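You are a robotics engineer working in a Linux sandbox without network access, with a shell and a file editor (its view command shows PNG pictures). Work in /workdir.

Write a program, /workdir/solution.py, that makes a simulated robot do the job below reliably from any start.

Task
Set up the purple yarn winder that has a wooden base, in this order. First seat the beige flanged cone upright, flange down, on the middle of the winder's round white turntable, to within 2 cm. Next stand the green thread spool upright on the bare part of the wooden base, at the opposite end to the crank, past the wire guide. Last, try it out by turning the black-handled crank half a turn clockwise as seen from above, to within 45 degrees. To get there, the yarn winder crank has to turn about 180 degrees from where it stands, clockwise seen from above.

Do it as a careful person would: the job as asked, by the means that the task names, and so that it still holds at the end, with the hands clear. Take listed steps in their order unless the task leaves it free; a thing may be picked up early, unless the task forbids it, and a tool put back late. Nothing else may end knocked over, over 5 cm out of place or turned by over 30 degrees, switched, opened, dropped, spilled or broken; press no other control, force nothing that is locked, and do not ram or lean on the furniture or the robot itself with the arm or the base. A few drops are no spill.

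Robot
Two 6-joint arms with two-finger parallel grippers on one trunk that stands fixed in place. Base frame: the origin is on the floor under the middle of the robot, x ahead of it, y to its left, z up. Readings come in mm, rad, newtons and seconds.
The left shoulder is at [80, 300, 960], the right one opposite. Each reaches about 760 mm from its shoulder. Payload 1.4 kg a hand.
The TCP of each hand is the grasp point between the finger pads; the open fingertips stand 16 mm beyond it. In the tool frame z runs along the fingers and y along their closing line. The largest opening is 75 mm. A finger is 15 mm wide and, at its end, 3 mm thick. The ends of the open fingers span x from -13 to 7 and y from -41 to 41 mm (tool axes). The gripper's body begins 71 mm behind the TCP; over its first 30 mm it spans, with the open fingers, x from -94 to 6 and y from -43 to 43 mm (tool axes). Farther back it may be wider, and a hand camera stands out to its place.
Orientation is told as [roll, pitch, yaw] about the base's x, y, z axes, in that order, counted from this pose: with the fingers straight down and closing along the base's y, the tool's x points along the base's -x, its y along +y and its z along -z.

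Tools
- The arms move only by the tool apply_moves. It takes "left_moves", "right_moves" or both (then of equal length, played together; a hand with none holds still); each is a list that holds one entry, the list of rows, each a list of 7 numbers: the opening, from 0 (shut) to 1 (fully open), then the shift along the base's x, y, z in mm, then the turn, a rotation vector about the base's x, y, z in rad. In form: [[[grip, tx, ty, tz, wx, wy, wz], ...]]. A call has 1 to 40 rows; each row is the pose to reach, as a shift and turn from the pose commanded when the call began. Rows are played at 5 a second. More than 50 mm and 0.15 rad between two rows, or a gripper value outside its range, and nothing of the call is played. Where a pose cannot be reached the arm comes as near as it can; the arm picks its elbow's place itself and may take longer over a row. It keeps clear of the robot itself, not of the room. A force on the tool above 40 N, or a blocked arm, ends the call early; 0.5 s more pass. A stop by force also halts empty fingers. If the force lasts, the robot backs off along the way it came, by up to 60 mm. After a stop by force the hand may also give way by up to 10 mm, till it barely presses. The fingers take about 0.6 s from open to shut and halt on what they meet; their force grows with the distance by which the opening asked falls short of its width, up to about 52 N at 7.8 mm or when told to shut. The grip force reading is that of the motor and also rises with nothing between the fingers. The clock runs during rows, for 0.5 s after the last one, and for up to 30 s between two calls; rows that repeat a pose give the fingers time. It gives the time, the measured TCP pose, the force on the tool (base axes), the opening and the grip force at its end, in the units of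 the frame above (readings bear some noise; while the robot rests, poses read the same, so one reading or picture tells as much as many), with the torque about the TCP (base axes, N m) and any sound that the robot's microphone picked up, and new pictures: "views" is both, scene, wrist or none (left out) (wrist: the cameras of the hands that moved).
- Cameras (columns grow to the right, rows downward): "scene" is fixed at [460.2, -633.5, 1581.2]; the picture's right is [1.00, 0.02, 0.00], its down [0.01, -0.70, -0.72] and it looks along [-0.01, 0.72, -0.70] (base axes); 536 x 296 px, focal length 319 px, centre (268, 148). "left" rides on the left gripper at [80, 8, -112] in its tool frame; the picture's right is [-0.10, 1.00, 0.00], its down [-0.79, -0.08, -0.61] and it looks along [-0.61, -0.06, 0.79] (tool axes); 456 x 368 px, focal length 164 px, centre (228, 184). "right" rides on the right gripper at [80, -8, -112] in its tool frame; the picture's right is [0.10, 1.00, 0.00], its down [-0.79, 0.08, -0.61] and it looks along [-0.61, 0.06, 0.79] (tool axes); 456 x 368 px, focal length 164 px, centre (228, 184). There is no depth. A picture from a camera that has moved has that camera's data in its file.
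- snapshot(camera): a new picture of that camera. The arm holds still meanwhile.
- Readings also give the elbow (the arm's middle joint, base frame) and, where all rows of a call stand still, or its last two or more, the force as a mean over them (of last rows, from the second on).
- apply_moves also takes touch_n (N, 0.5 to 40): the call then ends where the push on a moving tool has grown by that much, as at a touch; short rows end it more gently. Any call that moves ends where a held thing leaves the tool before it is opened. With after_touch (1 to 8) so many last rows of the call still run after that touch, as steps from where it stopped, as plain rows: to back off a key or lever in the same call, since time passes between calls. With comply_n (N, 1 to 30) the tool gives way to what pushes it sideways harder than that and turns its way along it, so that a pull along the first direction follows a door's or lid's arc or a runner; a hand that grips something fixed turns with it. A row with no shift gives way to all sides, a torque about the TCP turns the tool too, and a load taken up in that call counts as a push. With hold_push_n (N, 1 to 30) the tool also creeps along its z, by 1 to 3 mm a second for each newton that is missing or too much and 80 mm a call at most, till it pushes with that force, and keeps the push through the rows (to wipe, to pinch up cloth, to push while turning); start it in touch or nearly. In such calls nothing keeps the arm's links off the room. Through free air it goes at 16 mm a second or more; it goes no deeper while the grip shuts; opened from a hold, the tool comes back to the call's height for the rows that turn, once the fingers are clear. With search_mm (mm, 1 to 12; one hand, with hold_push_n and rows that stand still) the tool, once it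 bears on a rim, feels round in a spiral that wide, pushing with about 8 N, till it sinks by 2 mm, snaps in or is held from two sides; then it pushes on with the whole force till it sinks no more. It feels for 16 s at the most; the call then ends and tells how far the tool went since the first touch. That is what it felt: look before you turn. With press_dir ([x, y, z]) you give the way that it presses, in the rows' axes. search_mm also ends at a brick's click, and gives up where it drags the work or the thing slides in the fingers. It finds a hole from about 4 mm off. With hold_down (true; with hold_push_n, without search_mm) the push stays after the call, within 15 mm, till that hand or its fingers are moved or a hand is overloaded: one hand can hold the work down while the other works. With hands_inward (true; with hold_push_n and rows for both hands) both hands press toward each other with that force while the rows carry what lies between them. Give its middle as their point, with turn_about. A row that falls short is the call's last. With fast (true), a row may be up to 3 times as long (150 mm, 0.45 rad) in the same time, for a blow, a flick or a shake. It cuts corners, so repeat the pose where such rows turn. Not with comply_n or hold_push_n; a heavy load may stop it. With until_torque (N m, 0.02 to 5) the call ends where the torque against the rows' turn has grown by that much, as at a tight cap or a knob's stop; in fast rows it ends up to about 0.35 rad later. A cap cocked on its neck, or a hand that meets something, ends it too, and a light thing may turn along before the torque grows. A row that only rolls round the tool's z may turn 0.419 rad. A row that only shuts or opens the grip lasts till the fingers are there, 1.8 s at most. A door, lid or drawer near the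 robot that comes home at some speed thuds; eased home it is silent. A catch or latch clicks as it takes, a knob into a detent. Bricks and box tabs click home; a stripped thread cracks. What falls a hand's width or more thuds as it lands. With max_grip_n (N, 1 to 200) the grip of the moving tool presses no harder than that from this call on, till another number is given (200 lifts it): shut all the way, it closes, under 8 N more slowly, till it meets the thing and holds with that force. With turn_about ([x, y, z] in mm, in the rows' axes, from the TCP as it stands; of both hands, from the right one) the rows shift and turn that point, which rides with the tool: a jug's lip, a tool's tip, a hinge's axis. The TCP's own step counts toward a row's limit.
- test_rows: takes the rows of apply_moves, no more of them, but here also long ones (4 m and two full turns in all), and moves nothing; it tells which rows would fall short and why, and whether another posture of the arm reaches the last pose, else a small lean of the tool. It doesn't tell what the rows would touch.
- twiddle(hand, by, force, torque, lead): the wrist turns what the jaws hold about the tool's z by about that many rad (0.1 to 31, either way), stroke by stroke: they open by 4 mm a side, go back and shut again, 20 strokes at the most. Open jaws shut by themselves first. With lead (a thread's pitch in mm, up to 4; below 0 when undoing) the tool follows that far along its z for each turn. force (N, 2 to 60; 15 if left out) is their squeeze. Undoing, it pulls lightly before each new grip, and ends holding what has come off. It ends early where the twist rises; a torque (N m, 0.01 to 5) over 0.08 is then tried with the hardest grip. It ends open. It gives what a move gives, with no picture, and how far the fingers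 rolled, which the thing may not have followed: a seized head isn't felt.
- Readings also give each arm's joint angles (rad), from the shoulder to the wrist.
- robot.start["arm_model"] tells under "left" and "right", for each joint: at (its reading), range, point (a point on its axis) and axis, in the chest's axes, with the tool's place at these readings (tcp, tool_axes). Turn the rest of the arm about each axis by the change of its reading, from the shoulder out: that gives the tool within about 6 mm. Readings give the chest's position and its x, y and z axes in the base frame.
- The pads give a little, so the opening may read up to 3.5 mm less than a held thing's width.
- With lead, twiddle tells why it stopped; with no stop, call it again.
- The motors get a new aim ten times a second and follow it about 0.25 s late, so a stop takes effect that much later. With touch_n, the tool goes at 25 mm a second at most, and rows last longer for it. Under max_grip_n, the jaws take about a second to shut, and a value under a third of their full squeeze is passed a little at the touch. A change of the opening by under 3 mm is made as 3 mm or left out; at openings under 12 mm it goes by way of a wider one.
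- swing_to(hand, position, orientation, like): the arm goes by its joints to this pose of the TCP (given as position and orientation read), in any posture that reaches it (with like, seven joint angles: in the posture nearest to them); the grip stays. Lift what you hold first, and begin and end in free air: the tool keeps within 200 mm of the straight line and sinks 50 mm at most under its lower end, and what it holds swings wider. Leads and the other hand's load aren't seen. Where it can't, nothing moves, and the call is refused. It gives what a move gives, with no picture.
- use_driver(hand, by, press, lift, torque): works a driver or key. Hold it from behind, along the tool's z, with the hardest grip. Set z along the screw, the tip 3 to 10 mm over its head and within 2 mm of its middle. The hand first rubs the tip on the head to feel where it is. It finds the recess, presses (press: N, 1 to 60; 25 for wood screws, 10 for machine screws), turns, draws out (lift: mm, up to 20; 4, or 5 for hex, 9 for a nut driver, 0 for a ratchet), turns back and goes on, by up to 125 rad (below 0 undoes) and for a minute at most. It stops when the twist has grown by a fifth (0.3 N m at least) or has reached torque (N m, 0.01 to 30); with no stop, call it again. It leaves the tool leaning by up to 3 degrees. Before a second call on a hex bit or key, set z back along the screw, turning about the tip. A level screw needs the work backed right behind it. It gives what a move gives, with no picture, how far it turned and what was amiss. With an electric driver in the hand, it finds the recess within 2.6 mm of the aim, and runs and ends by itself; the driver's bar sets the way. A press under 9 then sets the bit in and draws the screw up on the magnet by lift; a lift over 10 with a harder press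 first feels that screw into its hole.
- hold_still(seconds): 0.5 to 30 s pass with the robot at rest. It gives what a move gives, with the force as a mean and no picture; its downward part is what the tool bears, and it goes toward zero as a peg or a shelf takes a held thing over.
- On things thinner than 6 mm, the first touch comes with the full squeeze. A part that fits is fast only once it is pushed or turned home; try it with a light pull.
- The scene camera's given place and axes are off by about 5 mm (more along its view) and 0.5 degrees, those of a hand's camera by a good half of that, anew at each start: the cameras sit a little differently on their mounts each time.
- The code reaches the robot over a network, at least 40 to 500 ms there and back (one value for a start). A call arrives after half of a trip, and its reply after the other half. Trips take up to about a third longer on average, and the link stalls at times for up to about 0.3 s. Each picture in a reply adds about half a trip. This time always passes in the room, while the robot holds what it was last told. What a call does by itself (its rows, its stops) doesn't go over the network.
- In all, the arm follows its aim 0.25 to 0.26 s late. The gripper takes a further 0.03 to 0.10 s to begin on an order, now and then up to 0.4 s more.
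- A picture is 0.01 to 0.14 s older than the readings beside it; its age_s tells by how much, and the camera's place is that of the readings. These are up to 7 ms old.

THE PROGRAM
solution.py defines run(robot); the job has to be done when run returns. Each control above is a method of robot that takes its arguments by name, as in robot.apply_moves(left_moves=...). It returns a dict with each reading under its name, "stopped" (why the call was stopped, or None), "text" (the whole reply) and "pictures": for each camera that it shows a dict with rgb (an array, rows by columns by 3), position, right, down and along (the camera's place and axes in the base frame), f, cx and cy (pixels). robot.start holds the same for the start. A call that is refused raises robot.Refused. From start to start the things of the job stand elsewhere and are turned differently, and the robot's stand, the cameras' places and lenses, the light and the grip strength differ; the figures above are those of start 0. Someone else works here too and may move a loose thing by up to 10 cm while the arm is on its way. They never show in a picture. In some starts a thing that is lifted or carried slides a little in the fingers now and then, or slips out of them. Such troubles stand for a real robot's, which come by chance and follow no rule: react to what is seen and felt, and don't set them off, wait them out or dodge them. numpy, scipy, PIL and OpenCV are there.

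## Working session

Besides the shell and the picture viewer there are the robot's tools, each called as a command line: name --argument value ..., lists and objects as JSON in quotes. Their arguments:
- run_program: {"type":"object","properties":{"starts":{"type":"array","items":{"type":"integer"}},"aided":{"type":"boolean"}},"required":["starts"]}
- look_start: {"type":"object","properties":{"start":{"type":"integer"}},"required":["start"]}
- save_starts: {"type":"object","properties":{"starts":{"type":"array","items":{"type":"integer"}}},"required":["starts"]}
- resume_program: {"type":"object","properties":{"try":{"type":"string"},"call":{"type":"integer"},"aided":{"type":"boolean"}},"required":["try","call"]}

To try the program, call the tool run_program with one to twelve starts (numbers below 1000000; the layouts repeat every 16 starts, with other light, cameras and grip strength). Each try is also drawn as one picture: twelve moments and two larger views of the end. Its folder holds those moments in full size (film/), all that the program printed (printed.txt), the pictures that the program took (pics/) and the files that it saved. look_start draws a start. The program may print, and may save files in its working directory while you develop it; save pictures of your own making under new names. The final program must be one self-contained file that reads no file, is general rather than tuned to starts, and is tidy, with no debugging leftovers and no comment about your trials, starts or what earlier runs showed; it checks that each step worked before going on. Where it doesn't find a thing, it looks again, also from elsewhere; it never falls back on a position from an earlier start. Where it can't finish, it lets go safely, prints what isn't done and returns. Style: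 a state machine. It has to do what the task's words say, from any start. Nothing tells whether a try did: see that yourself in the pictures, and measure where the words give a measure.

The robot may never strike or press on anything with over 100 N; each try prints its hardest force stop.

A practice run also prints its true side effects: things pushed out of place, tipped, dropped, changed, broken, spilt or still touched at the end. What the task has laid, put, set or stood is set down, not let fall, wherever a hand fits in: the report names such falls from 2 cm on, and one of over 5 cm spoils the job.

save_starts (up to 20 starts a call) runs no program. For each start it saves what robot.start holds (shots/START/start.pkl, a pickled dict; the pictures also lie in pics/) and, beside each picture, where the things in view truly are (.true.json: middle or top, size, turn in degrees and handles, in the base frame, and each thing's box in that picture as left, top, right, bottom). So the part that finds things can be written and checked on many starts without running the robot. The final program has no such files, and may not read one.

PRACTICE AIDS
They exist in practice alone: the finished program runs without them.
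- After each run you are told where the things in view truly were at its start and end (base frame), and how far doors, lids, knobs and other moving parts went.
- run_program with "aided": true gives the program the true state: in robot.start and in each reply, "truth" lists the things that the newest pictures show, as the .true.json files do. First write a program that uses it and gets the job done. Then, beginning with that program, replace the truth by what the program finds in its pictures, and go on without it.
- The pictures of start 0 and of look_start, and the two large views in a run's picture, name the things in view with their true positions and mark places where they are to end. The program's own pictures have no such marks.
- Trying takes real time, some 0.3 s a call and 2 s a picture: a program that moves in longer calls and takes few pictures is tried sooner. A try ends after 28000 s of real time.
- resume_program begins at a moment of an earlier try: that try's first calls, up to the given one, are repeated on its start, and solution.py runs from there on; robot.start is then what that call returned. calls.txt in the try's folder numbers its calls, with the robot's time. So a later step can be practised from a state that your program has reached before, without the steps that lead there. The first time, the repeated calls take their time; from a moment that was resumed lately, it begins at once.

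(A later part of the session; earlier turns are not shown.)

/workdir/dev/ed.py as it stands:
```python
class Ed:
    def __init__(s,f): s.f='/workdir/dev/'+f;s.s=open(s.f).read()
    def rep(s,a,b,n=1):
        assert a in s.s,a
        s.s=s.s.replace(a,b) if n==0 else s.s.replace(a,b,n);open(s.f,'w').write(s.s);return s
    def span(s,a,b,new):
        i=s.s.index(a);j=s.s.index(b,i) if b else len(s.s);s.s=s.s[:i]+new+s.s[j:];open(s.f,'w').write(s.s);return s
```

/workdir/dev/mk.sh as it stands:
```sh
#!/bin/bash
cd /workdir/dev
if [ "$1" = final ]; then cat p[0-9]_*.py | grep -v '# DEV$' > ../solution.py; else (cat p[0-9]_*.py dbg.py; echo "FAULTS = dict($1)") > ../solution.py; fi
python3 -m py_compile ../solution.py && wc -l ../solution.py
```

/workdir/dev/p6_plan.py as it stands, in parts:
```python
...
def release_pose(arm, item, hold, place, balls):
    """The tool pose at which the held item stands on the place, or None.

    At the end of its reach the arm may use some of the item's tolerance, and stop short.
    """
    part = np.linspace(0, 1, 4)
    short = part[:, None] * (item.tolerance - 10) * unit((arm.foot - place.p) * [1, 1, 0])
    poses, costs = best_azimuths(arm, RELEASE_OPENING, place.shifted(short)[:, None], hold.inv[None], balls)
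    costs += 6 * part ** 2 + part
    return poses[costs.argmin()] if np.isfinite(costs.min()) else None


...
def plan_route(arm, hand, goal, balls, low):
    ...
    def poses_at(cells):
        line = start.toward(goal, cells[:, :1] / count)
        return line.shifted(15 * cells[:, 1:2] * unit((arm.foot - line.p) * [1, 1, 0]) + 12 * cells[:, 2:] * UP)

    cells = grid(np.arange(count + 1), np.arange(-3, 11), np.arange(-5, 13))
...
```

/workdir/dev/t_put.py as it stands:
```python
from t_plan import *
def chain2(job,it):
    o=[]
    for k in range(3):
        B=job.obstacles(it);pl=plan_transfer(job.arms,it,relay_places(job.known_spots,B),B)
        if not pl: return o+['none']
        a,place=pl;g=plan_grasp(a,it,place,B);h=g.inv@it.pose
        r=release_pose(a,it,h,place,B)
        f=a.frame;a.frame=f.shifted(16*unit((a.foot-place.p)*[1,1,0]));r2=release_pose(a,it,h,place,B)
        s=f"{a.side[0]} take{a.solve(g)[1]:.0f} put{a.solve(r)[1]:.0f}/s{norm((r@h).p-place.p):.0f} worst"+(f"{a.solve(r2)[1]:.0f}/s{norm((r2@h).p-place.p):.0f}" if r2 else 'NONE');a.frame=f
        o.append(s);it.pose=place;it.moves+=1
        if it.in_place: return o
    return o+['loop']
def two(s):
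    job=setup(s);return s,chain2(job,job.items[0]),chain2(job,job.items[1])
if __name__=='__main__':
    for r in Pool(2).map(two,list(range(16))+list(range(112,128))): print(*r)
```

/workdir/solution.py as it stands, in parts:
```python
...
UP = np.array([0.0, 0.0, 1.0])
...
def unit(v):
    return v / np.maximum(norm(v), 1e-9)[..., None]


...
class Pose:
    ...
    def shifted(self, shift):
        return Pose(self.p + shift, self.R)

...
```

View /workdir/runs/018_start207/film.png

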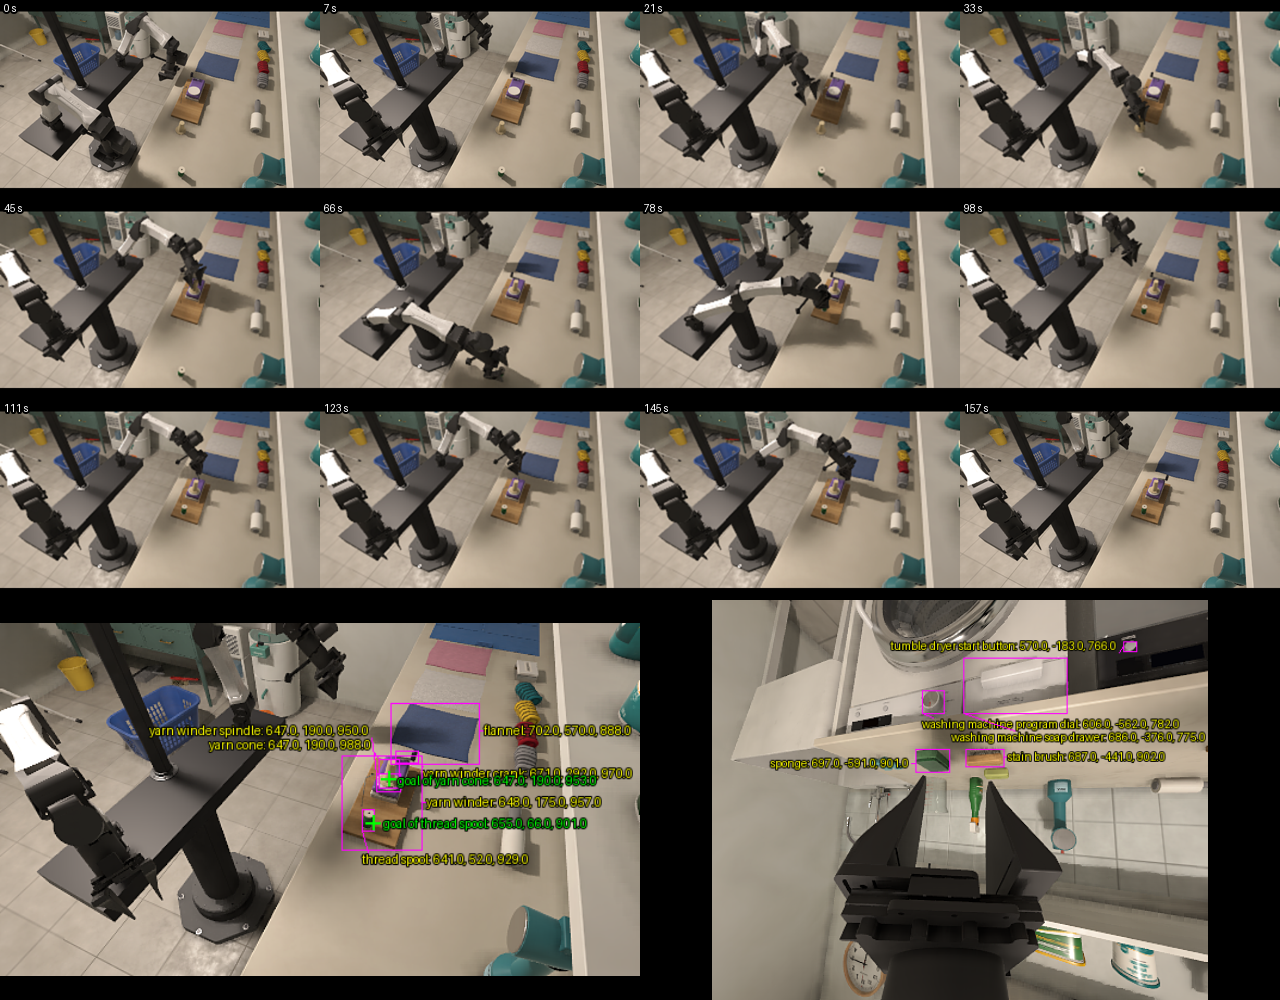

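```bash
cd /workdir/dev && python3 - <<'E'
from ed import Ed
e=Ed('p6_plan.py')
e.rep('part[:, None] * (item.tolerance - 10) * unit','part[:, None] * item.tolerance / 3 * unit')
e.rep('''        return line.shifted(15 * cells[:, 1:2] * unit((arm.foot - line.p) * [1, 1, 0]) + 12 * cells[:, 2:] * UP)
''','''        inward = unit((arm.foot - line.p) * [1, 1, 0])
        return line.shifted(15 * cells[:, 1:2] * inward + 12 * cells[:, 2:] * UP)
''')
E
python3 t_put.py | grep -E "s[1-9]|NONE|none|loop" ; ./mk.sh final && cp ../solution.py final_v3.py; grep -c "DEV\|dbg" ../solution.py; awk 'length>110' ../solution.py | wc -l
```

```text
5 ['l take-5 put103/s0 worst103/s0'] ['r take89 put-1/s0 worst4/s3']
6 ['r take67 put45/s0 worst45/s0', 'l take-4 put39/s0 worst39/s0'] ['r take15 put-2/s0 worst3/s3']
8 ['r take51 put41/s0 worst41/s0', 'l take-1 put43/s0 worst43/s0'] ['r take3 put-6/s0 worst4/s6']
11 ['r take53 put14/s0 worst17/s0', 'l take4 put-2/s0 worst3/s0'] ['r take3 put-5/s0 worst2/s6']
12 ['r take20 put-9/s0 worst-4/s4'] ['r take123 put66/s0 worst66/s0']
15 ['l take-3 put57/s0 worst57/s0'] ['r take12 put-3/s0 worst4/s6']
117 ['l take-7 put100/s0 worst100/s0'] ['r take87 put-2/s0 worst4/s3']
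118 ['r take71 put48/s0 worst48/s0', 'l take-2 put43/s0 worst43/s0'] ['r take17 put-2/s0 worst6/s3']
120 ['r take49 put39/s0 worst39/s0', 'l take-3 put40/s0 worst40/s0'] ['r take8 put-0/s0 worst5/s3']
121 ['l take2 put37/s0 worst37/s0'] ['r take60 put-2/s0 worst4/s3']
123 ['r take55 put16/s0 worst16/s0', 'l take5 put-0/s0 worst5/s0'] ['r take5 put-3/s0 worst4/s6']
124 ['r take23 put-7/s0 worst0/s4'] ['r take127 put70/s0 worst70/s0']
127 ['l take-6 put52/s0 worst52/s0'] ['r take9 put-5/s0 worst4/s9']
1203 ../solution.py
0
0
```

run_program --starts '[216,217,218,219,220,221,222,223,225,226,229,230]'

```text
start 216: the program ran to its end; ended at 200 s after 121 calls; force stops 0; side effects: none; picture: runs/019_start216/film.png
truly, at the start (base frame, mm): yarn cone middle [629.0, -213.0, 915.0], turned 3.0 degrees; yarn winder spindle top [652.0, 145.0, 948.0], turned -176.0 degrees; thread spool middle [722.0, -147.0, 908.0], turned 81.0 degrees; yarn winder's yarn stand top [661.0, 20.0, 896.0], turned -176.0 degrees; yarn winder crank middle [615.0, 237.0, 964.0], turned to -0.0 degrees (shut 0.0, open 360.0); tumble dryer start button middle [579.0, -251.0, 760.0], slid to -0.0 (shut 0.0, open 2.0); tumble dryer power button middle [572.0, -146.0, 760.0], slid to -0.0 (shut 0.0, open 2.0); tumble dryer water tank middle [623.0, 196.0, 768.0], slid to 0.0 (shut 0.0, open 200.0); yarn winder middle [653.0, 130.0, 951.0], turned -176.0 degrees; yarn winder spindle middle [652.0, 145.0, 945.0], turned to -0.0 degrees (shut 0.0, open 360.0); tumble dryer program dial middle [553.0, 8.0, 776.0], turned to -0.0 degrees (shut 0.0, open 315.0); washing machine soap drawer middle [697.0, -443.0, 769.0], slid to 0.0 (shut 0.0, open 200.0); stain brush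 middle [698.0, -509.0, 897.0], turned -86.0 degrees; flannel middle [706.0, 503.0, 883.0], its own corners [[832.0, 646.0, 883.0], [572.0, 631.0, 883.0], [584.0, 369.0, 883.0], [844.0, 383.0, 883.0]], 100% lying open; washing machine program dial middle [618.0, -629.0, 776.0], turned to -0.0 degrees (shut 0.0, open 315.0)
truly, at the end (base frame, mm): yarn cone middle [650.0, 146.0, 983.0], turned 46.0 degrees; yarn winder spindle top [652.0, 145.0, 948.0], turned -174.0 degrees; thread spool middle [658.0, 15.0, 924.0], turned 104.0 degrees; yarn winder's yarn stand top [661.0, 20.0, 896.0], turned -176.0 degrees; yarn winder crank middle [676.0, 242.0, 964.0], turned to 178.8 degrees (shut 0.0, open 360.0); stain brush middle [698.0, -509.0, 897.0], turned -86.0 degrees; flannel middle [706.0, 503.0, 883.0], its own corners [[832.0, 646.0, 883.0], [572.0, 631.0, 883.0], [584.0, 369.0, 883.0], [844.0, 383.0, 883.0]], 100% lying open; tumble dryer start button middle [579.0, -251.0, 760.0], slid to -0.0 (shut 0.0, open 2.0); yarn winder spindle middle [652.0, 145.0, 945.0], turned to 357.6 degrees (shut 0.0, open 360.0); yarn winder middle [653.0, 130.0, 951.0], turned -176.0 degrees; washing machine program dial middle [618.0, -629.0, 776.0], turned to -0.0 degrees (shut 0.0, open 315.0); tumble dryer water tank middle [623.0, 196.0, 768.0], slid to 0.0 (shut 0.0, open 200.0); washing machine soap drawer middle [697.0, -443.0, 769.0], slid to 0.0 (shut 0.0, open 200.0); tumble dryer power button middle [572.0, -146.0, 760.0], slid to -0.0 (shut 0.0, open 2.0)
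truly, parts that move: yarn winder crank turns from 0 (shut) to 360 (open) degrees: -0 at the start, -0.3 to 178.8 on the way, 178.8 at the end; tumble dryer start button slides from 0 (shut) to 2 (open) mm: -0 at the start, -0 to -0 on the way, -0 at the end; tumble dryer power button slides from 0 (shut) to 2 (open) mm: -0 at the start, -0 to -0 on the way, -0 at the end; tumble dryer water tank slides from 0 (shut) to 200 (open) mm: 0 at the start, 0 to 0 on the way, 0 at the end; yarn winder spindle turns from 0 (shut) to 360 (open) degrees: -0 at the start, -0.5 to 357.6 on the way, 357.6 at the end; tumble dryer program dial turns from 0 (shut) to 315 (open) degrees: -0 at the start, -0 to -0 on the way, -0 at the end; washing machine soap drawer slides from 0 (shut) to 200 (open) mm: 0 at the start, 0 to 0 on the way, 0 at the end; washing machine program dial turns from 0 (shut) to 315 (open) degrees: -0 at the start, -0 to -0 on the way, -0 at the end
The yarn winder is set up and tried out.

start 217: the program ran to its end; ended at 159 s after 93 calls; force stops 0; side effects: none; picture: runs/019_start217/film.png
truly, at the start (base frame, mm): yarn cone middle [620.0, -96.0, 909.0], turned 172.0 degrees; yarn winder spindle top [653.0, 171.0, 942.0], turned -176.0 degrees; thread spool middle [691.0, -211.0, 902.0], turned 55.0 degrees; yarn winder's yarn stand top [662.0, 47.0, 890.0], turned -176.0 degrees; yarn winder crank middle [616.0, 264.0, 958.0], turned to -0.0 degrees (shut 0.0, open 360.0); tumble dryer start button middle [582.0, -225.0, 754.0], slid to -0.0 (shut 0.0, open 2.0); tumble dryer water tank middle [624.0, 223.0, 762.0], slid to 0.0 (shut 0.0, open 200.0); yarn winder middle [654.0, 156.0, 945.0], turned -176.0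 degrees; tumble dryer power button middle [574.0, -120.0, 754.0], slid to -0.0 (shut 0.0, open 2.0); yarn winder spindle middle [653.0, 171.0, 939.0], turned to -0.0 degrees (shut 0.0, open 360.0); tumble dryer program dial middle [555.0, 34.0, 770.0], turned to -0.0 degrees (shut 0.0, open 315.0); washing machine soap drawer middle [699.0, -416.0, 763.0], slid to 0.0 (shut 0.0, open 200.0); stain brush middle [701.0, -482.0, 891.0], turned -86.0 degrees; flannel middle [706.0, 530.0, 877.0], its own corners [[832.0, 673.0, 877.0], [572.0, 658.0, 877.0], [584.0, 395.0, 877.0], [844.0, 410.0, 877.0]], 100% lying open; washing machine program dial middle [621.0, -603.0, 770.0], turned to -0.0 degrees (shut 0.0, open 315.0)
truly, at the end (base frame, mm): yarn cone middle [652.0, 171.0, 977.0], turned 168.0 degrees; yarn winder spindle top [653.0, 171.0, 942.0], turned -177.0 degrees; thread spool middle [651.0, 36.0, 918.0], turned 74.0 degrees; yarn winder's yarn stand top [662.0, 46.0, 890.0], turned -176.0 degrees; yarn winder crank middle [676.0, 268.0, 958.0], turned to 180.5 degrees (shut 0.0, open 360.0); stain brush middle [701.0, -482.0, 891.0], turned -86.0 degrees; yarn winder spindle middle [653.0, 171.0, 939.0], turned to 361.1 degrees (shut 0.0, open 360.0); yarn winder middle [654.0, 156.0, 945.0], turned -176.0 degrees; flannel middle [706.0, 530.0, 877.0], its own corners [[832.0, 673.0, 877.0], [572.0, 658.0, 877.0], [584.0, 395.0, 877.0], [844.0, 410.0, 877.0]], 100% lying open; tumble dryer start button middle [582.0, -225.0, 754.0], slid to -0.0 (shut 0.0, open 2.0); tumble dryer water tank middle [624.0, 223.0, 762.0], slid to 0.0 (shut 0.0, open 200.0); washing machine program dial middle [621.0, -603.0, 770.0], turned to -0.0 degrees (shut 0.0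, open 315.0); sponge middle [712.0, -632.0, 890.0]; washing machine soap drawer middle [699.0, -416.0, 763.0], slid to 0.0 (shut 0.0, open 200.0)
truly, parts that move: yarn winder crank turns from 0 (shut) to 360 (open) degrees: -0 at the start, -0 to 180.5 on the way, 180.5 at the end; tumble dryer start button slides from 0 (shut) to 2 (open) mm: -0 at the start, -0 to -0 on the way, -0 at the end; tumble dryer water tank slides from 0 (shut) to 200 (open) mm: 0 at the start, 0 to 0 on the way, 0 at the end; tumble dryer power button slides from 0 (shut) to 2 (open) mm: -0 at the start, -0 to -0 on the way, -0 at the end; yarn winder spindle turns from 0 (shut) to 360 (open) degrees: -0 at the start, -0 to 361.1 on the way, 361.1 at the end; tumble dryer program dial turns from 0 (shut) to 315 (open) degrees: -0 at the start, -0 to -0 on the way, -0 at the end; washing machine soap drawer slides from 0 (shut) to 200 (open) mm: 0 at the start, 0 to 0 on the way, 0 at the end; washing machine program dial turns from 0 (shut) to 315 (open) degrees: -0 at the start, -0 to -0 on the way, -0 at the end
The yarn winder is set up and tried out.

start 218: the program ran to its end; ended at 192 s after 102 calls; force stops 0; side effects: none; picture: runs/019_start218/film.png
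truly, at the start (base frame, mm): yarn cone middle [552.0, -148.0, 913.0], turned 109.0 degrees; yarn winder spindle top [660.0, 93.0, 946.0], turned 177.0 degrees; thread spool middle [746.0, -298.0, 906.0], turned 21.0 degrees; yarn winder's yarn stand top [654.0, -32.0, 894.0], turned 177.0 degrees; yarn winder crank middle [634.0, 190.0, 963.0], turned to -0.0 degrees (shut 0.0, open 360.0); tumble dryer start button middle [543.0, -264.0, 759.0], slid to -0.0 (shut 0.0, open 2.0); tumble dryer power button middle [547.0, -159.0, 759.0], slid to -0.0 (shut 0.0, open 2.0); tumble dryer water tank middle [638.0, 176.0, 767.0], slid to 0.0 (shut 0.0, open 200.0); washing machine soap drawer middle [636.0, -468.0, 768.0], slid to 0.0 (shut 0.0, open 200.0); yarn winder middle [659.0, 78.0, 950.0], turned 177.0 degrees; stain brush middle [630.0, -533.0, 895.0], turned -93.0 degrees; yarn winder spindle middle [660.0, 93.0, 943.0], turned to -0.0 degrees (shut 0.0, open 360.0); tumble dryer program dial middle [547.0, -4.0, 775.0], turned to -0.0 degrees (shut 0.0, open 315.0); washing machine program dial middle [536.0, -644.0, 775.0], turned to -0.0 degrees (shut 0.0, open 315.0); flannel middle [757.0, 471.0, 881.0], its own corners [[899.0, 598.0, 881.0], [639.0, 614.0, 881.0], [620.0, 352.0, 881.0], [879.0, 335.0, 881.0]], 100% lying open; sponge middle [623.0, -683.0, 895.0]
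truly, at the end (base frame, mm): yarn cone middle [658.0, 94.0, 981.0], turned 134.0 degrees; yarn winder spindle top [660.0, 93.0, 946.0], turned -158.0 degrees; thread spool middle [651.0, -38.0, 922.0], turned 57.0 degrees; yarn winder's yarn stand top [654.0, -32.0, 894.0], turned 177.0 degrees; yarn winder crank middle [694.0, 193.0, 963.0], turned to 167.7 degrees (shut 0.0, open 360.0); stain brush middle [630.0, -533.0, 895.0], turned -93.0 degrees; tumble dryer start button middle [543.0, -264.0, 759.0], slid to -0.0 (shut 0.0, open 2.0); washing machine soap drawer middle [636.0, -468.0, 768.0], slid to 0.0 (shut 0.0, open 200.0); washing machine program dial middle [536.0, -644.0, 775.0], turned to -0.0 degrees (shut 0.0, open 315.0); sponge middle [623.0, -683.0, 895.0]; flannel middle [757.0, 471.0, 881.0], its own corners [[899.0, 598.0, 881.0], [639.0, 614.0, 881.0], [620.0, 352.0, 881.0], [879.0, 335.0, 881.0]], 100% lying open; tumble dryer power button middle [547.0, -159.0, 759.0], slid to -0.0 (shut 0.0, open 2.0)
truly, parts that move: yarn winder crank turns from 0 (shut) to 360 (open) degrees: -0 at the start, -0 to 167.7 on the way, 167.7 at the end; tumble dryer start button slides from 0 (shut) to 2 (open) mm: -0 at the start, -0 to -0 on the way, -0 at the end; tumble dryer power button slides from 0 (shut) to 2 (open) mm: -0 at the start, -0 to -0 on the way, -0 at the end; tumble dryer water tank slides from 0 (shut) to 200 (open) mm: 0 at the start, 0 to 0 on the way, 0 at the end; washing machine soap drawer slides from 0 (shut) to 200 (open) mm: 0 at the start, 0 to 0 on the way, 0 at the end; yarn winder spindle turns from 0 (shut) to 360 (open) degrees: -0 at the start, -0 to 335.4 on the way, 335.4 at the end; tumble dryer program dial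 turns from 0 (shut) to 315 (open) degrees: -0 at the start, -0 to -0 on the way, -0 at the end; washing machine program dial turns from 0 (shut) to 315 (open) degrees: -0 at the start, -0 to -0 on the way, -0 at the end
turn_crank: stopped in row 11 (left hand): the held thing left the tool; the commanded pose is now the measured one
The yarn winder is set up and tried out.

start 219: the program ran to its end; ended at 221 s after 123 calls; force stops 0; side effects: none; picture: runs/019_start219/film.png
truly, at the start (base frame, mm): yarn cone middle [613.0, -285.0, 917.0], turned 170.0 degrees; yarn winder spindle top [697.0, 110.0, 950.0], turned 180.0 degrees; thread spool middle [725.0, -105.0, 910.0], turned 27.0 degrees; yarn winder's yarn stand top [696.0, -15.0, 898.0], turned 180.0 degrees; yarn winder crank middle [667.0, 205.0, 966.0], turned to -0.0 degrees (shut 0.0, open 360.0); tumble dryer start button middle [593.0, -265.0, 762.0], slid to -0.0 (shut 0.0, open 2.0); tumble dryer power button middle [594.0, -160.0, 762.0], slid to -0.0 (shut 0.0, open 2.0); tumble dryer water tank middle [671.0, 178.0, 770.0], slid to 0.0 (shut 0.0, open 200.0); yarn winder middle [696.0, 95.0, 954.0], turned 180.0 degrees; washing machine soap drawer middle [695.0, -465.0, 771.0], slid to 0.0 (shut 0.0, open 200.0); yarn winder spindle middle [697.0, 110.0, 947.0], turned to -0.0 degrees (shut 0.0, open 360.0); tumble dryer program dial middle [587.0, -5.0, 778.0], turned to -0.0 degrees (shut 0.0, open 315.0); stain brush middle [691.0, -531.0, 899.0], turned -90.0 degrees; washing machine program dial middle [602.0, -645.0, 778.0], turned to -0.0 degrees (shut 0.0, open 315.0); flannel middle [778.0, 477.0, 885.0], its own corners [[915.0, 610.0, 885.0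], [656.0, 615.0, 885.0], [646.0, 353.0, 885.0], [906.0, 347.0, 885.0]], 100% lying open
truly, at the end (base frame, mm): yarn cone middle [696.0, 111.0, 985.0], turned -112.0 degrees; yarn winder spindle top [696.0, 110.0, 950.0], turned -156.0 degrees; thread spool middle [693.0, -21.0, 926.0], turned 38.0 degrees; yarn winder's yarn stand top [695.0, -15.0, 898.0], turned 180.0 degrees; yarn winder crank middle [727.0, 212.0, 966.0], turned to 167.6 degrees (shut 0.0, open 360.0); stain brush middle [691.0, -531.0, 899.0], turned -90.0 degrees; tumble dryer start button middle [593.0, -265.0, 762.0], slid to -0.0 (shut 0.0, open 2.0); washing machine program dial middle [602.0, -645.0, 778.0], turned to -0.0 degrees (shut 0.0, open 315.0); washing machine soap drawer middle [695.0, -465.0, 771.0], slid to 0.0 (shut 0.0, open 200.0); flannel middle [778.0, 477.0, 885.0], its own corners [[915.0, 610.0, 885.0], [656.0, 615.0, 885.0], [646.0, 353.0, 885.0], [906.0, 347.0, 885.0]], 100% lying open
truly, parts that move: yarn winder crank turns from 0 (shut) to 360 (open) degrees: -0 at the start, -0 to 167.6 on the way, 167.6 at the end; tumble dryer start button slides from 0 (shut) to 2 (open) mm: -0 at the start, -0 to -0 on the way, -0 at the end; tumble dryer power button slides from 0 (shut) to 2 (open) mm: -0 at the start, -0 to -0 on the way, -0 at the end; tumble dryer water tank slides from 0 (shut) to 200 (open) mm: 0 at the start, 0 to 0 on the way, 0 at the end; washing machine soap drawer slides from 0 (shut) to 200 (open) mm: 0 at the start, 0 to 0 on the way, 0 at the end; yarn winder spindle turns from 0 (shut) to 360 (open) degrees: -0 at the start, -0 to 256 on the way, 255.3 at the end; tumble dryer program dial turns from 0 (shut) to 315 (open) degrees: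 -0 at the start, -0 to -0 on the way, -0 at the end; washing machine program dial turns from 0 (shut) to 315 (open) degrees: -0 at the start, -0 to -0 on the way, -0 at the end
turn_crank: stopped in row 11 (left hand): the held thing left the tool; the commanded pose is now the measured one
The yarn winder is set up and tried out.

start 220: the program ran to its end; ended at 163 s after 93 calls; force stops 0; side effects: none; picture: runs/019_start220/film.png
truly, at the start (base frame, mm): yarn cone middle [701.0, -263.0, 916.0], turned -179.0 degrees; yarn winder spindle top [632.0, -10.0, 949.0], turned 174.0 degrees; thread spool middle [589.0, -424.0, 909.0], turned -37.0 degrees; yarn winder's yarn stand top [620.0, -135.0, 897.0], turned 174.0 degrees; yarn winder crank middle [611.0, 87.0, 965.0], turned to -0.0 degrees (shut 0.0, open 360.0); tumble dryer power button middle [507.0, -260.0, 761.0], slid to -0.0 (shut 0.0, open 2.0); tumble dryer program dial middle [514.0, -105.0, 777.0], turned to -0.0 degrees (shut 0.0, open 315.0); tumble dryer water tank middle [614.0, 69.0, 769.0], slid to 0.0 (shut 0.0, open 200.0); washing machine soap drawer middle [580.0, -573.0, 770.0], slid to 0.0 (shut 0.0, open 200.0); flannel middle [748.0, 358.0, 883.0], its own corners [[896.0, 477.0, 884.0], [638.0, 506.0, 884.0], [605.0, 246.0, 884.0], [863.0, 216.0, 884.0]], 100% lying open; yarn winder spindle middle [632.0, -10.0, 946.0], turned to -0.0 degrees (shut 0.0, open 360.0); yarn winder middle [631.0, -25.0, 952.0], turned 174.0 degrees
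truly, at the end (base frame, mm): yarn cone middle [629.0, -13.0, 984.0], turned -131.0 degrees; yarn winder spindle top [632.0, -10.0, 949.0], turned -160.0 degrees; thread spool middle [620.0, -138.0, 925.0], turned 16.0 degrees; yarn winder's yarn stand top [620.0, -135.0, 897.0], turned 174.0 degrees; yarn winder crank middle [672.0, 88.0, 965.0], turned to 167.3 degrees (shut 0.0, open 360.0); tumble dryer start button middle [496.0, -365.0, 761.0], slid to -0.0 (shut 0.0, open 2.0); stain brush middle [570.0, -638.0, 898.0], turned -96.0 degrees; tumble dryer power button middle [507.0, -260.0, 761.0], slid to -0.0 (shut 0.0, open 2.0); washing machine soap drawer middle [580.0, -573.0, 770.0], slid to 0.0 (shut 0.0, open 200.0); flannel middle [748.0, 358.0, 883.0], its own corners [[896.0, 477.0, 884.0], [638.0, 506.0, 884.0], [605.0, 246.0, 884.0], [863.0, 216.0, 884.0]], 100% lying open; tumble dryer program dial middle [514.0, -105.0, 777.0], turned to -0.0 degrees (shut 0.0, open 315.0)
truly, parts that move: yarn winder crank turns from 0 (shut) to 360 (open) degrees: -0 at the start, -1.5 to 167.3 on the way, 167.3 at the end; tumble dryer power button slides from 0 (shut) to 2 (open) mm: -0 at the start, -0 to -0 on the way, -0 at the end; tumble dryer program dial turns from 0 (shut) to 315 (open) degrees: -0 at the start, -0 to -0 on the way, -0 at the end; tumble dryer water tank slides from 0 (shut) to 200 (open) mm: 0 at the start, 0 to 0 on the way, 0 at the end; washing machine soap drawer slides from 0 (shut) to 200 (open) mm: 0 at the start, 0 to 0 on the way, 0 at the end; yarn winder spindle turns from 0 (shut) to 360 (open) degrees: -0 at the start, -2.9 to 334.6 on the way, 334.6 at the end; tumble dryer start button slides from 0 (shut) to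 2 (open) mm: -0 at the start, -0 to -0 on the way, -0 at the end
turn_crank: stopped in row 11 (left hand): the held thing left the tool; the commanded pose is now the measured one
The yarn winder is set up and tried out.

start 221: the program ran to its end; ended at 223 s after 119 calls; force stops 0; side effects: none; picture: runs/019_start221/film.png
truly, at the start (base frame, mm): yarn cone middle [565.0, -249.0, 907.0], turned -152.0 degrees; yarn winder spindle top [655.0, 40.0, 940.0], turned 174.0 degrees; thread spool middle [661.0, -281.0, 900.0], turned 99.0 degrees; yarn winder's yarn stand top [642.0, -84.0, 888.0], turned 174.0 degrees; yarn winder crank middle [633.0, 138.0, 957.0], turned to -0.0 degrees (shut 0.0, open 360.0); tumble dryer start button middle [519.0, -317.0, 752.0], slid to -0.0 (shut 0.0, open 2.0); tumble dryer power button middle [529.0, -213.0, 752.0], slid to -0.0 (shut 0.0, open 2.0); tumble dryer program dial middle [536.0, -58.0, 768.0], turned to -0.0 degrees (shut 0.0, open 315.0); tumble dryer water tank middle [636.0, 117.0, 760.0], slid to 0.0 (shut 0.0, open 200.0); washing machine soap drawer middle [602.0, -526.0, 762.0], slid to 0.0 (shut 0.0, open 200.0); stain brush middle [593.0, -591.0, 889.0], turned -96.0 degrees; yarn winder middle [653.0, 25.0, 944.0], turned 174.0 degrees; yarn winder spindle middle [655.0, 40.0, 937.0], turned to -0.0 degrees (shut 0.0, open 360.0); flannel middle [769.0, 406.0, 875.0], its own corners [[918.0, 525.0, 875.0], [659.0, 554.0, 875.0], [627.0, 294.0, 875.0], [885.0, 264.0, 875.0]], 100% lying open
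truly, at the end (base frame, mm): yarn cone middle [655.0, 42.0, 975.0], turned -99.0 degrees; yarn winder spindle top [654.0, 40.0, 940.0], turned -157.0 degrees; thread spool middle [641.0, -86.0, 916.0], turned 139.0 degrees; yarn winder's yarn stand top [642.0, -84.0, 888.0], turned 174.0 degrees; yarn winder crank middle [694.0, 139.0, 957.0], turned to 165.9 degrees (shut 0.0, open 360.0); stain brush middle [593.0, -591.0, 889.0], turned -96.0 degrees; tumble dryer start button middle [519.0, -317.0, 752.0], slid to -0.0 (shut 0.0, open 2.0); washing machine soap drawer middle [602.0, -526.0, 762.0], slid to 0.0 (shut 0.0, open 200.0); tumble dryer power button middle [529.0, -213.0, 752.0], slid to -0.0 (shut 0.0, open 2.0); washing machine program dial middle [494.0, -696.0, 768.0], turned to -0.0 degrees (shut 0.0, open 315.0); sponge middle [578.0, -740.0, 888.0]; flannel middle [769.0, 406.0, 875.0], its own corners [[918.0, 525.0, 875.0], [659.0, 554.0, 875.0], [627.0, 294.0, 875.0], [885.0, 264.0, 875.0]], 100% lying open
truly, parts that move: yarn winder crank turns from 0 (shut) to 360 (open) degrees: -0 at the start, -0 to 165.9 on the way, 165.9 at the end; tumble dryer start button slides from 0 (shut) to 2 (open) mm: -0 at the start, -0 to -0 on the way, -0 at the end; tumble dryer power button slides from 0 (shut) to 2 (open) mm: -0 at the start, -0 to -0 on the way, -0 at the end; tumble dryer program dial turns from 0 (shut) to 315 (open) degrees: -0 at the start, -0 to -0 on the way, -0 at the end; tumble dryer water tank slides from 0 (shut) to 200 (open) mm: 0 at the start, 0 to 0 on the way, 0 at the end; washing machine soap drawer slides from 0 (shut) to 200 (open) mm: 0 at the start, 0 to 0 on the way, 0 at the end; yarn winder spindle turns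 from 0 (shut) to 360 (open) degrees: -0 at the start, -0 to 263.1 on the way, 262.3 at the end; washing machine program dial turns from 0 (shut) to 315 (open) degrees: -0 at the start, -0 to -0 on the way, -0 at the end
The yarn winder is set up and tried out.

start 222: the program ran to its end; ended at 164 s after 93 calls; force stops 0; side effects: none; picture: runs/019_start222/film.png
truly, at the start (base frame, mm): yarn cone middle [524.0, -197.0, 906.0], turned -62.0 degrees; yarn winder spindle top [627.0, 116.0, 939.0], turned -180.0 degrees; thread spool middle [672.0, -117.0, 899.0], turned -49.0 degrees; yarn winder's yarn stand top [627.0, -9.0, 887.0], turned -180.0 degrees; yarn winder crank middle [596.0, 211.0, 956.0], turned to -0.0 degrees (shut 0.0, open 360.0); tumble dryer start button middle [528.0, -258.0, 752.0], slid to -0.0 (shut 0.0, open 2.0); tumble dryer power button middle [527.0, -153.0, 752.0], slid to -0.0 (shut 0.0, open 2.0); tumble dryer water tank middle [601.0, 186.0, 760.0], slid to 0.0 (shut 0.0, open 200.0); yarn winder middle [627.0, 101.0, 943.0], turned -180.0 degrees; yarn winder spindle middle [627.0, 116.0, 936.0], turned to -0.0 degrees (shut 0.0, open 360.0); washing machine soap drawer middle [632.0, -457.0, 761.0], slid to 0.0 (shut 0.0, open 200.0); stain brush middle [629.0, -522.0, 888.0], turned -90.0 degrees; tumble dryer program dial middle [519.0, 2.0, 768.0], turned to -0.0 degrees (shut 0.0, open 315.0); flannel middle [704.0, 487.0, 874.0], its own corners [[840.0, 621.0, 874.0], [580.0, 624.0, 874.0], [573.0, 361.0, 874.0], [834.0, 358.0, 874.0]], 100% lying open; washing machine program dial middle [541.0, -638.0, 768.0], turned to -0.0 degrees (shut 0.0, open 315.0); bar of laundry soap middle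 [789.0, -509.0, 885.0], turned -90.0 degrees
truly, at the end (base frame, mm): yarn cone middle [627.0, 116.0, 974.0], turned -29.0 degrees; yarn winder spindle top [627.0, 116.0, 939.0], turned -155.0 degrees; thread spool middle [628.0, -13.0, 915.0], turned -21.0 degrees; yarn winder's yarn stand top [627.0, -9.0, 887.0], turned -180.0 degrees; yarn winder crank middle [656.0, 217.0, 956.0], turned to 167.7 degrees (shut 0.0, open 360.0); stain brush middle [629.0, -522.0, 888.0], turned -90.0 degrees; tumble dryer start button middle [528.0, -258.0, 752.0], slid to -0.0 (shut 0.0, open 2.0); flannel middle [704.0, 487.0, 874.0], its own corners [[840.0, 621.0, 874.0], [580.0, 624.0, 874.0], [573.0, 361.0, 874.0], [834.0, 358.0, 874.0]], 100% lying open; washing machine soap drawer middle [632.0, -457.0, 761.0], slid to 0.0 (shut 0.0, open 200.0); washing machine program dial middle [541.0, -638.0, 768.0], turned to -0.0 degrees (shut 0.0, open 315.0); sponge middle [630.0, -672.0, 887.0]; yarn winder spindle middle [627.0, 116.0, 936.0], turned to 335.4 degrees (shut 0.0, open 360.0); yarn winder middle [627.0, 101.0, 943.0], turned -180.0 degrees; tumble dryer power button middle [527.0, -153.0, 752.0], slid to -0.0 (shut 0.0, open 2.0); tumble dryer water tank middle [601.0, 186.0, 760.0], slid to 0.0 (shut 0.0, open 200.0)
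truly, parts that move: yarn winder crank turns from 0 (shut) to 360 (open) degrees: -0 at the start, -0 to 167.7 on the way, 167.7 at the end; tumble dryer start button slides from 0 (shut) to 2 (open) mm: -0 at the start, -0 to -0 on the way, -0 at the end; tumble dryer power button slides from 0 (shut) to 2 (open) mm: -0 at the start, -0 to -0 on the way, -0 at the end; tumble dryer water tank slides from 0 (shut) to 200 (open) mm: 0 at the start, 0 to 0 on the way, 0 at the end; yarn winder spindle turns from 0 (shut) to 360 (open) degrees: -0 at the start, -0 to 335.4 on the way, 335.4 at the end; washing machine soap drawer slides from 0 (shut) to 200 (open) mm: 0 at the start, 0 to 0 on the way, 0 at the end; tumble dryer program dial turns from 0 (shut) to 315 (open) degrees: -0 at the start, -0 to -0 on the way, -0 at the end; washing machine program dial turns from 0 (shut) to 315 (open) degrees: -0 at the start, -0 to -0 on the way, -0 at the end
The yarn winder is set up and tried out.

start 223: the program ran to its end; ended at 187 s after 101 calls; force stops 0; side effects: none; picture: runs/019_start223/film.png
truly, at the start (base frame, mm): yarn cone middle [666.0, -47.0, 922.0], turned -119.0 degrees; yarn winder spindle top [647.0, 190.0, 955.0], turned -176.0 degrees; thread spool middle [747.0, -250.0, 915.0], turned 166.0 degrees; yarn winder's yarn stand top [655.0, 66.0, 903.0], turned -176.0 degrees; yarn winder crank middle [610.0, 283.0, 972.0], turned to -0.0 degrees (shut 0.0, open 360.0); tumble dryer start button middle [570.0, -183.0, 768.0], slid to -0.0 (shut 0.0, open 2.0); tumble dryer water tank middle [617.0, 264.0, 776.0], slid to 0.0 (shut 0.0, open 200.0); yarn winder middle [648.0, 175.0, 959.0], turned -176.0 degrees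; yarn winder spindle middle [647.0, 190.0, 952.0], turned to -0.0 degrees (shut 0.0, open 360.0); tumble dryer program dial middle [546.0, 76.0, 784.0], turned to -0.0 degrees (shut 0.0, open 315.0); tumble dryer power button middle [564.0, -79.0, 768.0], slid to -0.0 (shut 0.0, open 2.0); washing machine soap drawer middle [686.0, -376.0, 777.0], slid to 0.0 (shut 0.0, open 200.0); stain brush middle [687.0, -441.0, 904.0], turned -86.0 degrees; washing machine program dial middle [606.0, -562.0, 784.0], turned to -0.0 degrees (shut 0.0, open 315.0); flannel middle [702.0, 570.0, 890.0], its own corners [[829.0, 712.0, 890.0], [569.0, 699.0, 890.0], [579.0, 437.0, 890.0], [839.0, 449.0, 890.0]], 100% lying open; sponge middle [697.0, -591.0, 904.0]
truly, at the end (base frame, mm): yarn cone middle [647.0, 190.0, 990.0], turned -121.0 degrees; yarn winder spindle top [647.0, 190.0, 955.0], turned -174.0 degrees; thread spool middle [651.0, 58.0, 931.0], turned -166.0 degrees; yarn winder's yarn stand top [655.0, 65.0, 903.0], turned -176.0 degrees; yarn winder crank middle [671.0, 287.0, 972.0], turned to 178.9 degrees (shut 0.0, open 360.0); stain brush middle [687.0, -441.0, 904.0], turned -86.0 degrees; yarn winder spindle middle [647.0, 190.0, 952.0], turned to 357.8 degrees (shut 0.0, open 360.0); yarn winder middle [648.0, 175.0, 959.0], turned -176.0 degrees; washing machine program dial middle [606.0, -562.0, 784.0], turned to -0.0 degrees (shut 0.0, open 315.0); tumble dryer water tank middle [617.0, 264.0, 776.0], slid to 0.0 (shut 0.0, open 200.0); flannel middle [702.0, 570.0, 890.0], its own corners [[829.0, 712.0, 890.0], [569.0, 699.0, 890.0], [579.0, 437.0, 890.0], [839.0, 449.0, 890.0]], 100% lying open; sponge middle [697.0, -591.0, 904.0]; tumble dryer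 start button middle [570.0, -183.0, 768.0], slid to -0.0 (shut 0.0, open 2.0); washing machine soap drawer middle [686.0, -376.0, 777.0], slid to 0.0 (shut 0.0, open 200.0)
truly, parts that move: yarn winder crank turns from 0 (shut) to 360 (open) degrees: -0 at the start, -0.5 to 178.9 on the way, 178.9 at the end; tumble dryer start button slides from 0 (shut) to 2 (open) mm: -0 at the start, -0 to -0 on the way, -0 at the end; tumble dryer water tank slides from 0 (shut) to 200 (open) mm: 0 at the start, 0 to 0 on the way, 0 at the end; yarn winder spindle turns from 0 (shut) to 360 (open) degrees: -0 at the start, -1.1 to 357.8 on the way, 357.8 at the end; tumble dryer program dial turns from 0 (shut) to 315 (open) degrees: -0 at the start, -0 to -0 on the way, -0 at the end; tumble dryer power button slides from 0 (shut) to 2 (open) mm: -0 at the start, -0 to -0 on the way, -0 at the end; washing machine soap drawer slides from 0 (shut) to 200 (open) mm: 0 at the start, 0 to 0 on the way, 0 at the end; washing machine program dial turns from 0 (shut) to 315 (open) degrees: -0 at the start, -0 to -0 on the way, -0 at the end
The yarn winder is set up and tried out.

start 225: the program ran to its end; ended at 202 s after 120 calls; force stops 0; side effects: none; picture: runs/019_start225/film.png
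truly, at the start (base frame, mm): yarn cone middle [632.0, -201.0, 917.0], turned 10.0 degrees; yarn winder spindle top [665.0, 155.0, 950.0], turned -179.0 degrees; thread spool middle [787.0, -261.0, 910.0], turned 64.0 degrees; yarn winder's yarn stand top [668.0, 30.0, 898.0], turned -179.0 degrees; yarn winder crank middle [632.0, 249.0, 966.0], turned to -0.0 degrees (shut 0.0, open 360.0); tumble dryer start button middle [574.0, -238.0, 762.0], slid to -0.0 (shut 0.0, open 2.0); tumble dryer power button middle [571.0, -133.0, 762.0], slid to -0.0 (shut 0.0, open 2.0); tumble dryer water tank middle [637.0, 207.0, 770.0], slid to 0.0 (shut 0.0, open 200.0); yarn winder middle [665.0, 140.0, 954.0], turned -179.0 degrees; yarn winder spindle middle [665.0, 155.0, 947.0], turned to -0.0 degrees (shut 0.0, open 360.0); washing machine soap drawer middle [682.0, -435.0, 771.0], slid to 0.0 (shut 0.0, open 200.0); tumble dryer program dial middle [559.0, 22.0, 778.0], turned to -0.0 degrees (shut 0.0, open 315.0); stain brush middle [681.0, -500.0, 899.0], turned -89.0 degrees; washing machine program dial middle [595.0, -617.0, 778.0], turned to -0.0 degrees (shut 0.0, open 315.0); flannel middle [735.0, 510.0, 885.0], its own corners [[867.0, 647.0, 885.0], [607.0, 644.0, 885.0], [607.0, 381.0, 885.0], [867.0, 384.0, 885.0]], 100% lying open
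truly, at the end (base frame, mm): yarn cone middle [664.0, 157.0, 985.0], turned 37.0 degrees; yarn winder spindle top [664.0, 155.0, 950.0], turned -160.0 degrees; thread spool middle [663.0, 24.0, 926.0], turned 91.0 degrees; yarn winder's yarn stand top [668.0, 30.0, 898.0], turned -179.0 degrees; yarn winder crank middle [692.0, 255.0, 966.0], turned to 170.8 degrees (shut 0.0, open 360.0); stain brush middle [681.0, -500.0, 899.0], turned -89.0 degrees; yarn winder spindle middle [664.0, 155.0, 947.0], turned to 341.6 degrees (shut 0.0, open 360.0); tumble dryer start button middle [574.0, -238.0, 762.0], slid to -0.0 (shut 0.0, open 2.0); yarn winder middle [665.0, 140.0, 954.0], turned -179.0 degrees; flannel middle [735.0, 510.0, 885.0], its own corners [[867.0, 647.0, 885.0], [607.0, 644.0, 885.0], [607.0, 381.0, 885.0], [867.0, 384.0, 885.0]], 100% lying open; washing machine program dial middle [595.0, -617.0, 778.0], turned to -0.0 degrees (shut 0.0, open 315.0); sponge middle [684.0, -650.0, 898.0]; washing machine soap drawer middle [682.0, -435.0, 771.0], slid to 0.0 (shut 0.0, open 200.0); tumble dryer water tank middle [637.0, 207.0, 770.0], slid to 0.0 (shut 0.0, open 200.0)
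truly, parts that move: yarn winder crank turns from 0 (shut) to 360 (open) degrees: -0 at the start, -0 to 170.8 on the way, 170.8 at the end; tumble dryer start button slides from 0 (shut) to 2 (open) mm: -0 at the start, -0 to -0 on the way, -0 at the end; tumble dryer power button slides from 0 (shut) to 2 (open) mm: -0 at the start, -0 to -0 on the way, -0 at the end; tumble dryer water tank slides from 0 (shut) to 200 (open) mm: 0 at the start, 0 to 0 on the way, 0 at the end; yarn winder spindle turns from 0 (shut) to 360 (open) degrees: -0 at the start, -0 to 255.5 on the way, 254.5 at the end; washing machine soap drawer slides from 0 (shut) to 200 (open) mm: 0 at the start, 0 to 0 on the way, 0 at the end; tumble dryer program dial turns from 0 (shut) to 315 (open) degrees: -0 at the start, -0 to -0 on the way, -0 at the end; washing machine program dial turns from 0 (shut) to 315 (open) degrees: -0 at the start, -0 to -0 on the way, -0 at the end
turn_crank: stopped in row 11 (left hand): the held thing left the tool; the commanded pose is now the measured one
The yarn winder is set up and tried out.

start 226: the program ran to its end; ended at 157 s after 96 calls; force stops 0; side effects: none; picture: runs/019_start226/film.png
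truly, at the start (base frame, mm): yarn cone middle [478.0, -202.0, 917.0], turned 169.0 degrees; yarn winder spindle top [619.0, 59.0, 950.0], turned 174.0 degrees; thread spool middle [615.0, -206.0, 910.0], turned -171.0 degrees; yarn winder's yarn stand top [605.0, -65.0, 898.0], turned 174.0 degrees; yarn winder crank middle [599.0, 157.0, 967.0], turned to -0.0 degrees (shut 0.0, open 360.0); tumble dryer start button middle [475.0, -317.0, 763.0], slid to -0.0 (shut 0.0, open 2.0); tumble dryer program dial middle [496.0, -58.0, 779.0], turned to -0.0 degrees (shut 0.0, open 315.0); tumble dryer water tank middle [599.0, 115.0, 771.0], slid to 0.0 (shut 0.0, open 200.0); washing machine soap drawer middle [556.0, -527.0, 772.0], slid to 0.0 (shut 0.0, open 200.0); yarn winder middle [617.0, 44.0, 954.0], turned 174.0 degrees; stain brush middle [545.0, -592.0, 899.0], turned -96.0 degrees; yarn winder spindle middle [619.0, 59.0, 947.0], turned to -0.0 degrees (shut 0.0, open 360.0); flannel middle [736.0, 402.0, 885.0], its own corners [[887.0, 519.0, 885.0], [629.0, 552.0, 885.0], [592.0, 292.0, 885.0], [850.0, 259.0, 885.0]], 100% lying open; bar of laundry soap middle [707.0, -580.0, 896.0], turned -96.0 degrees
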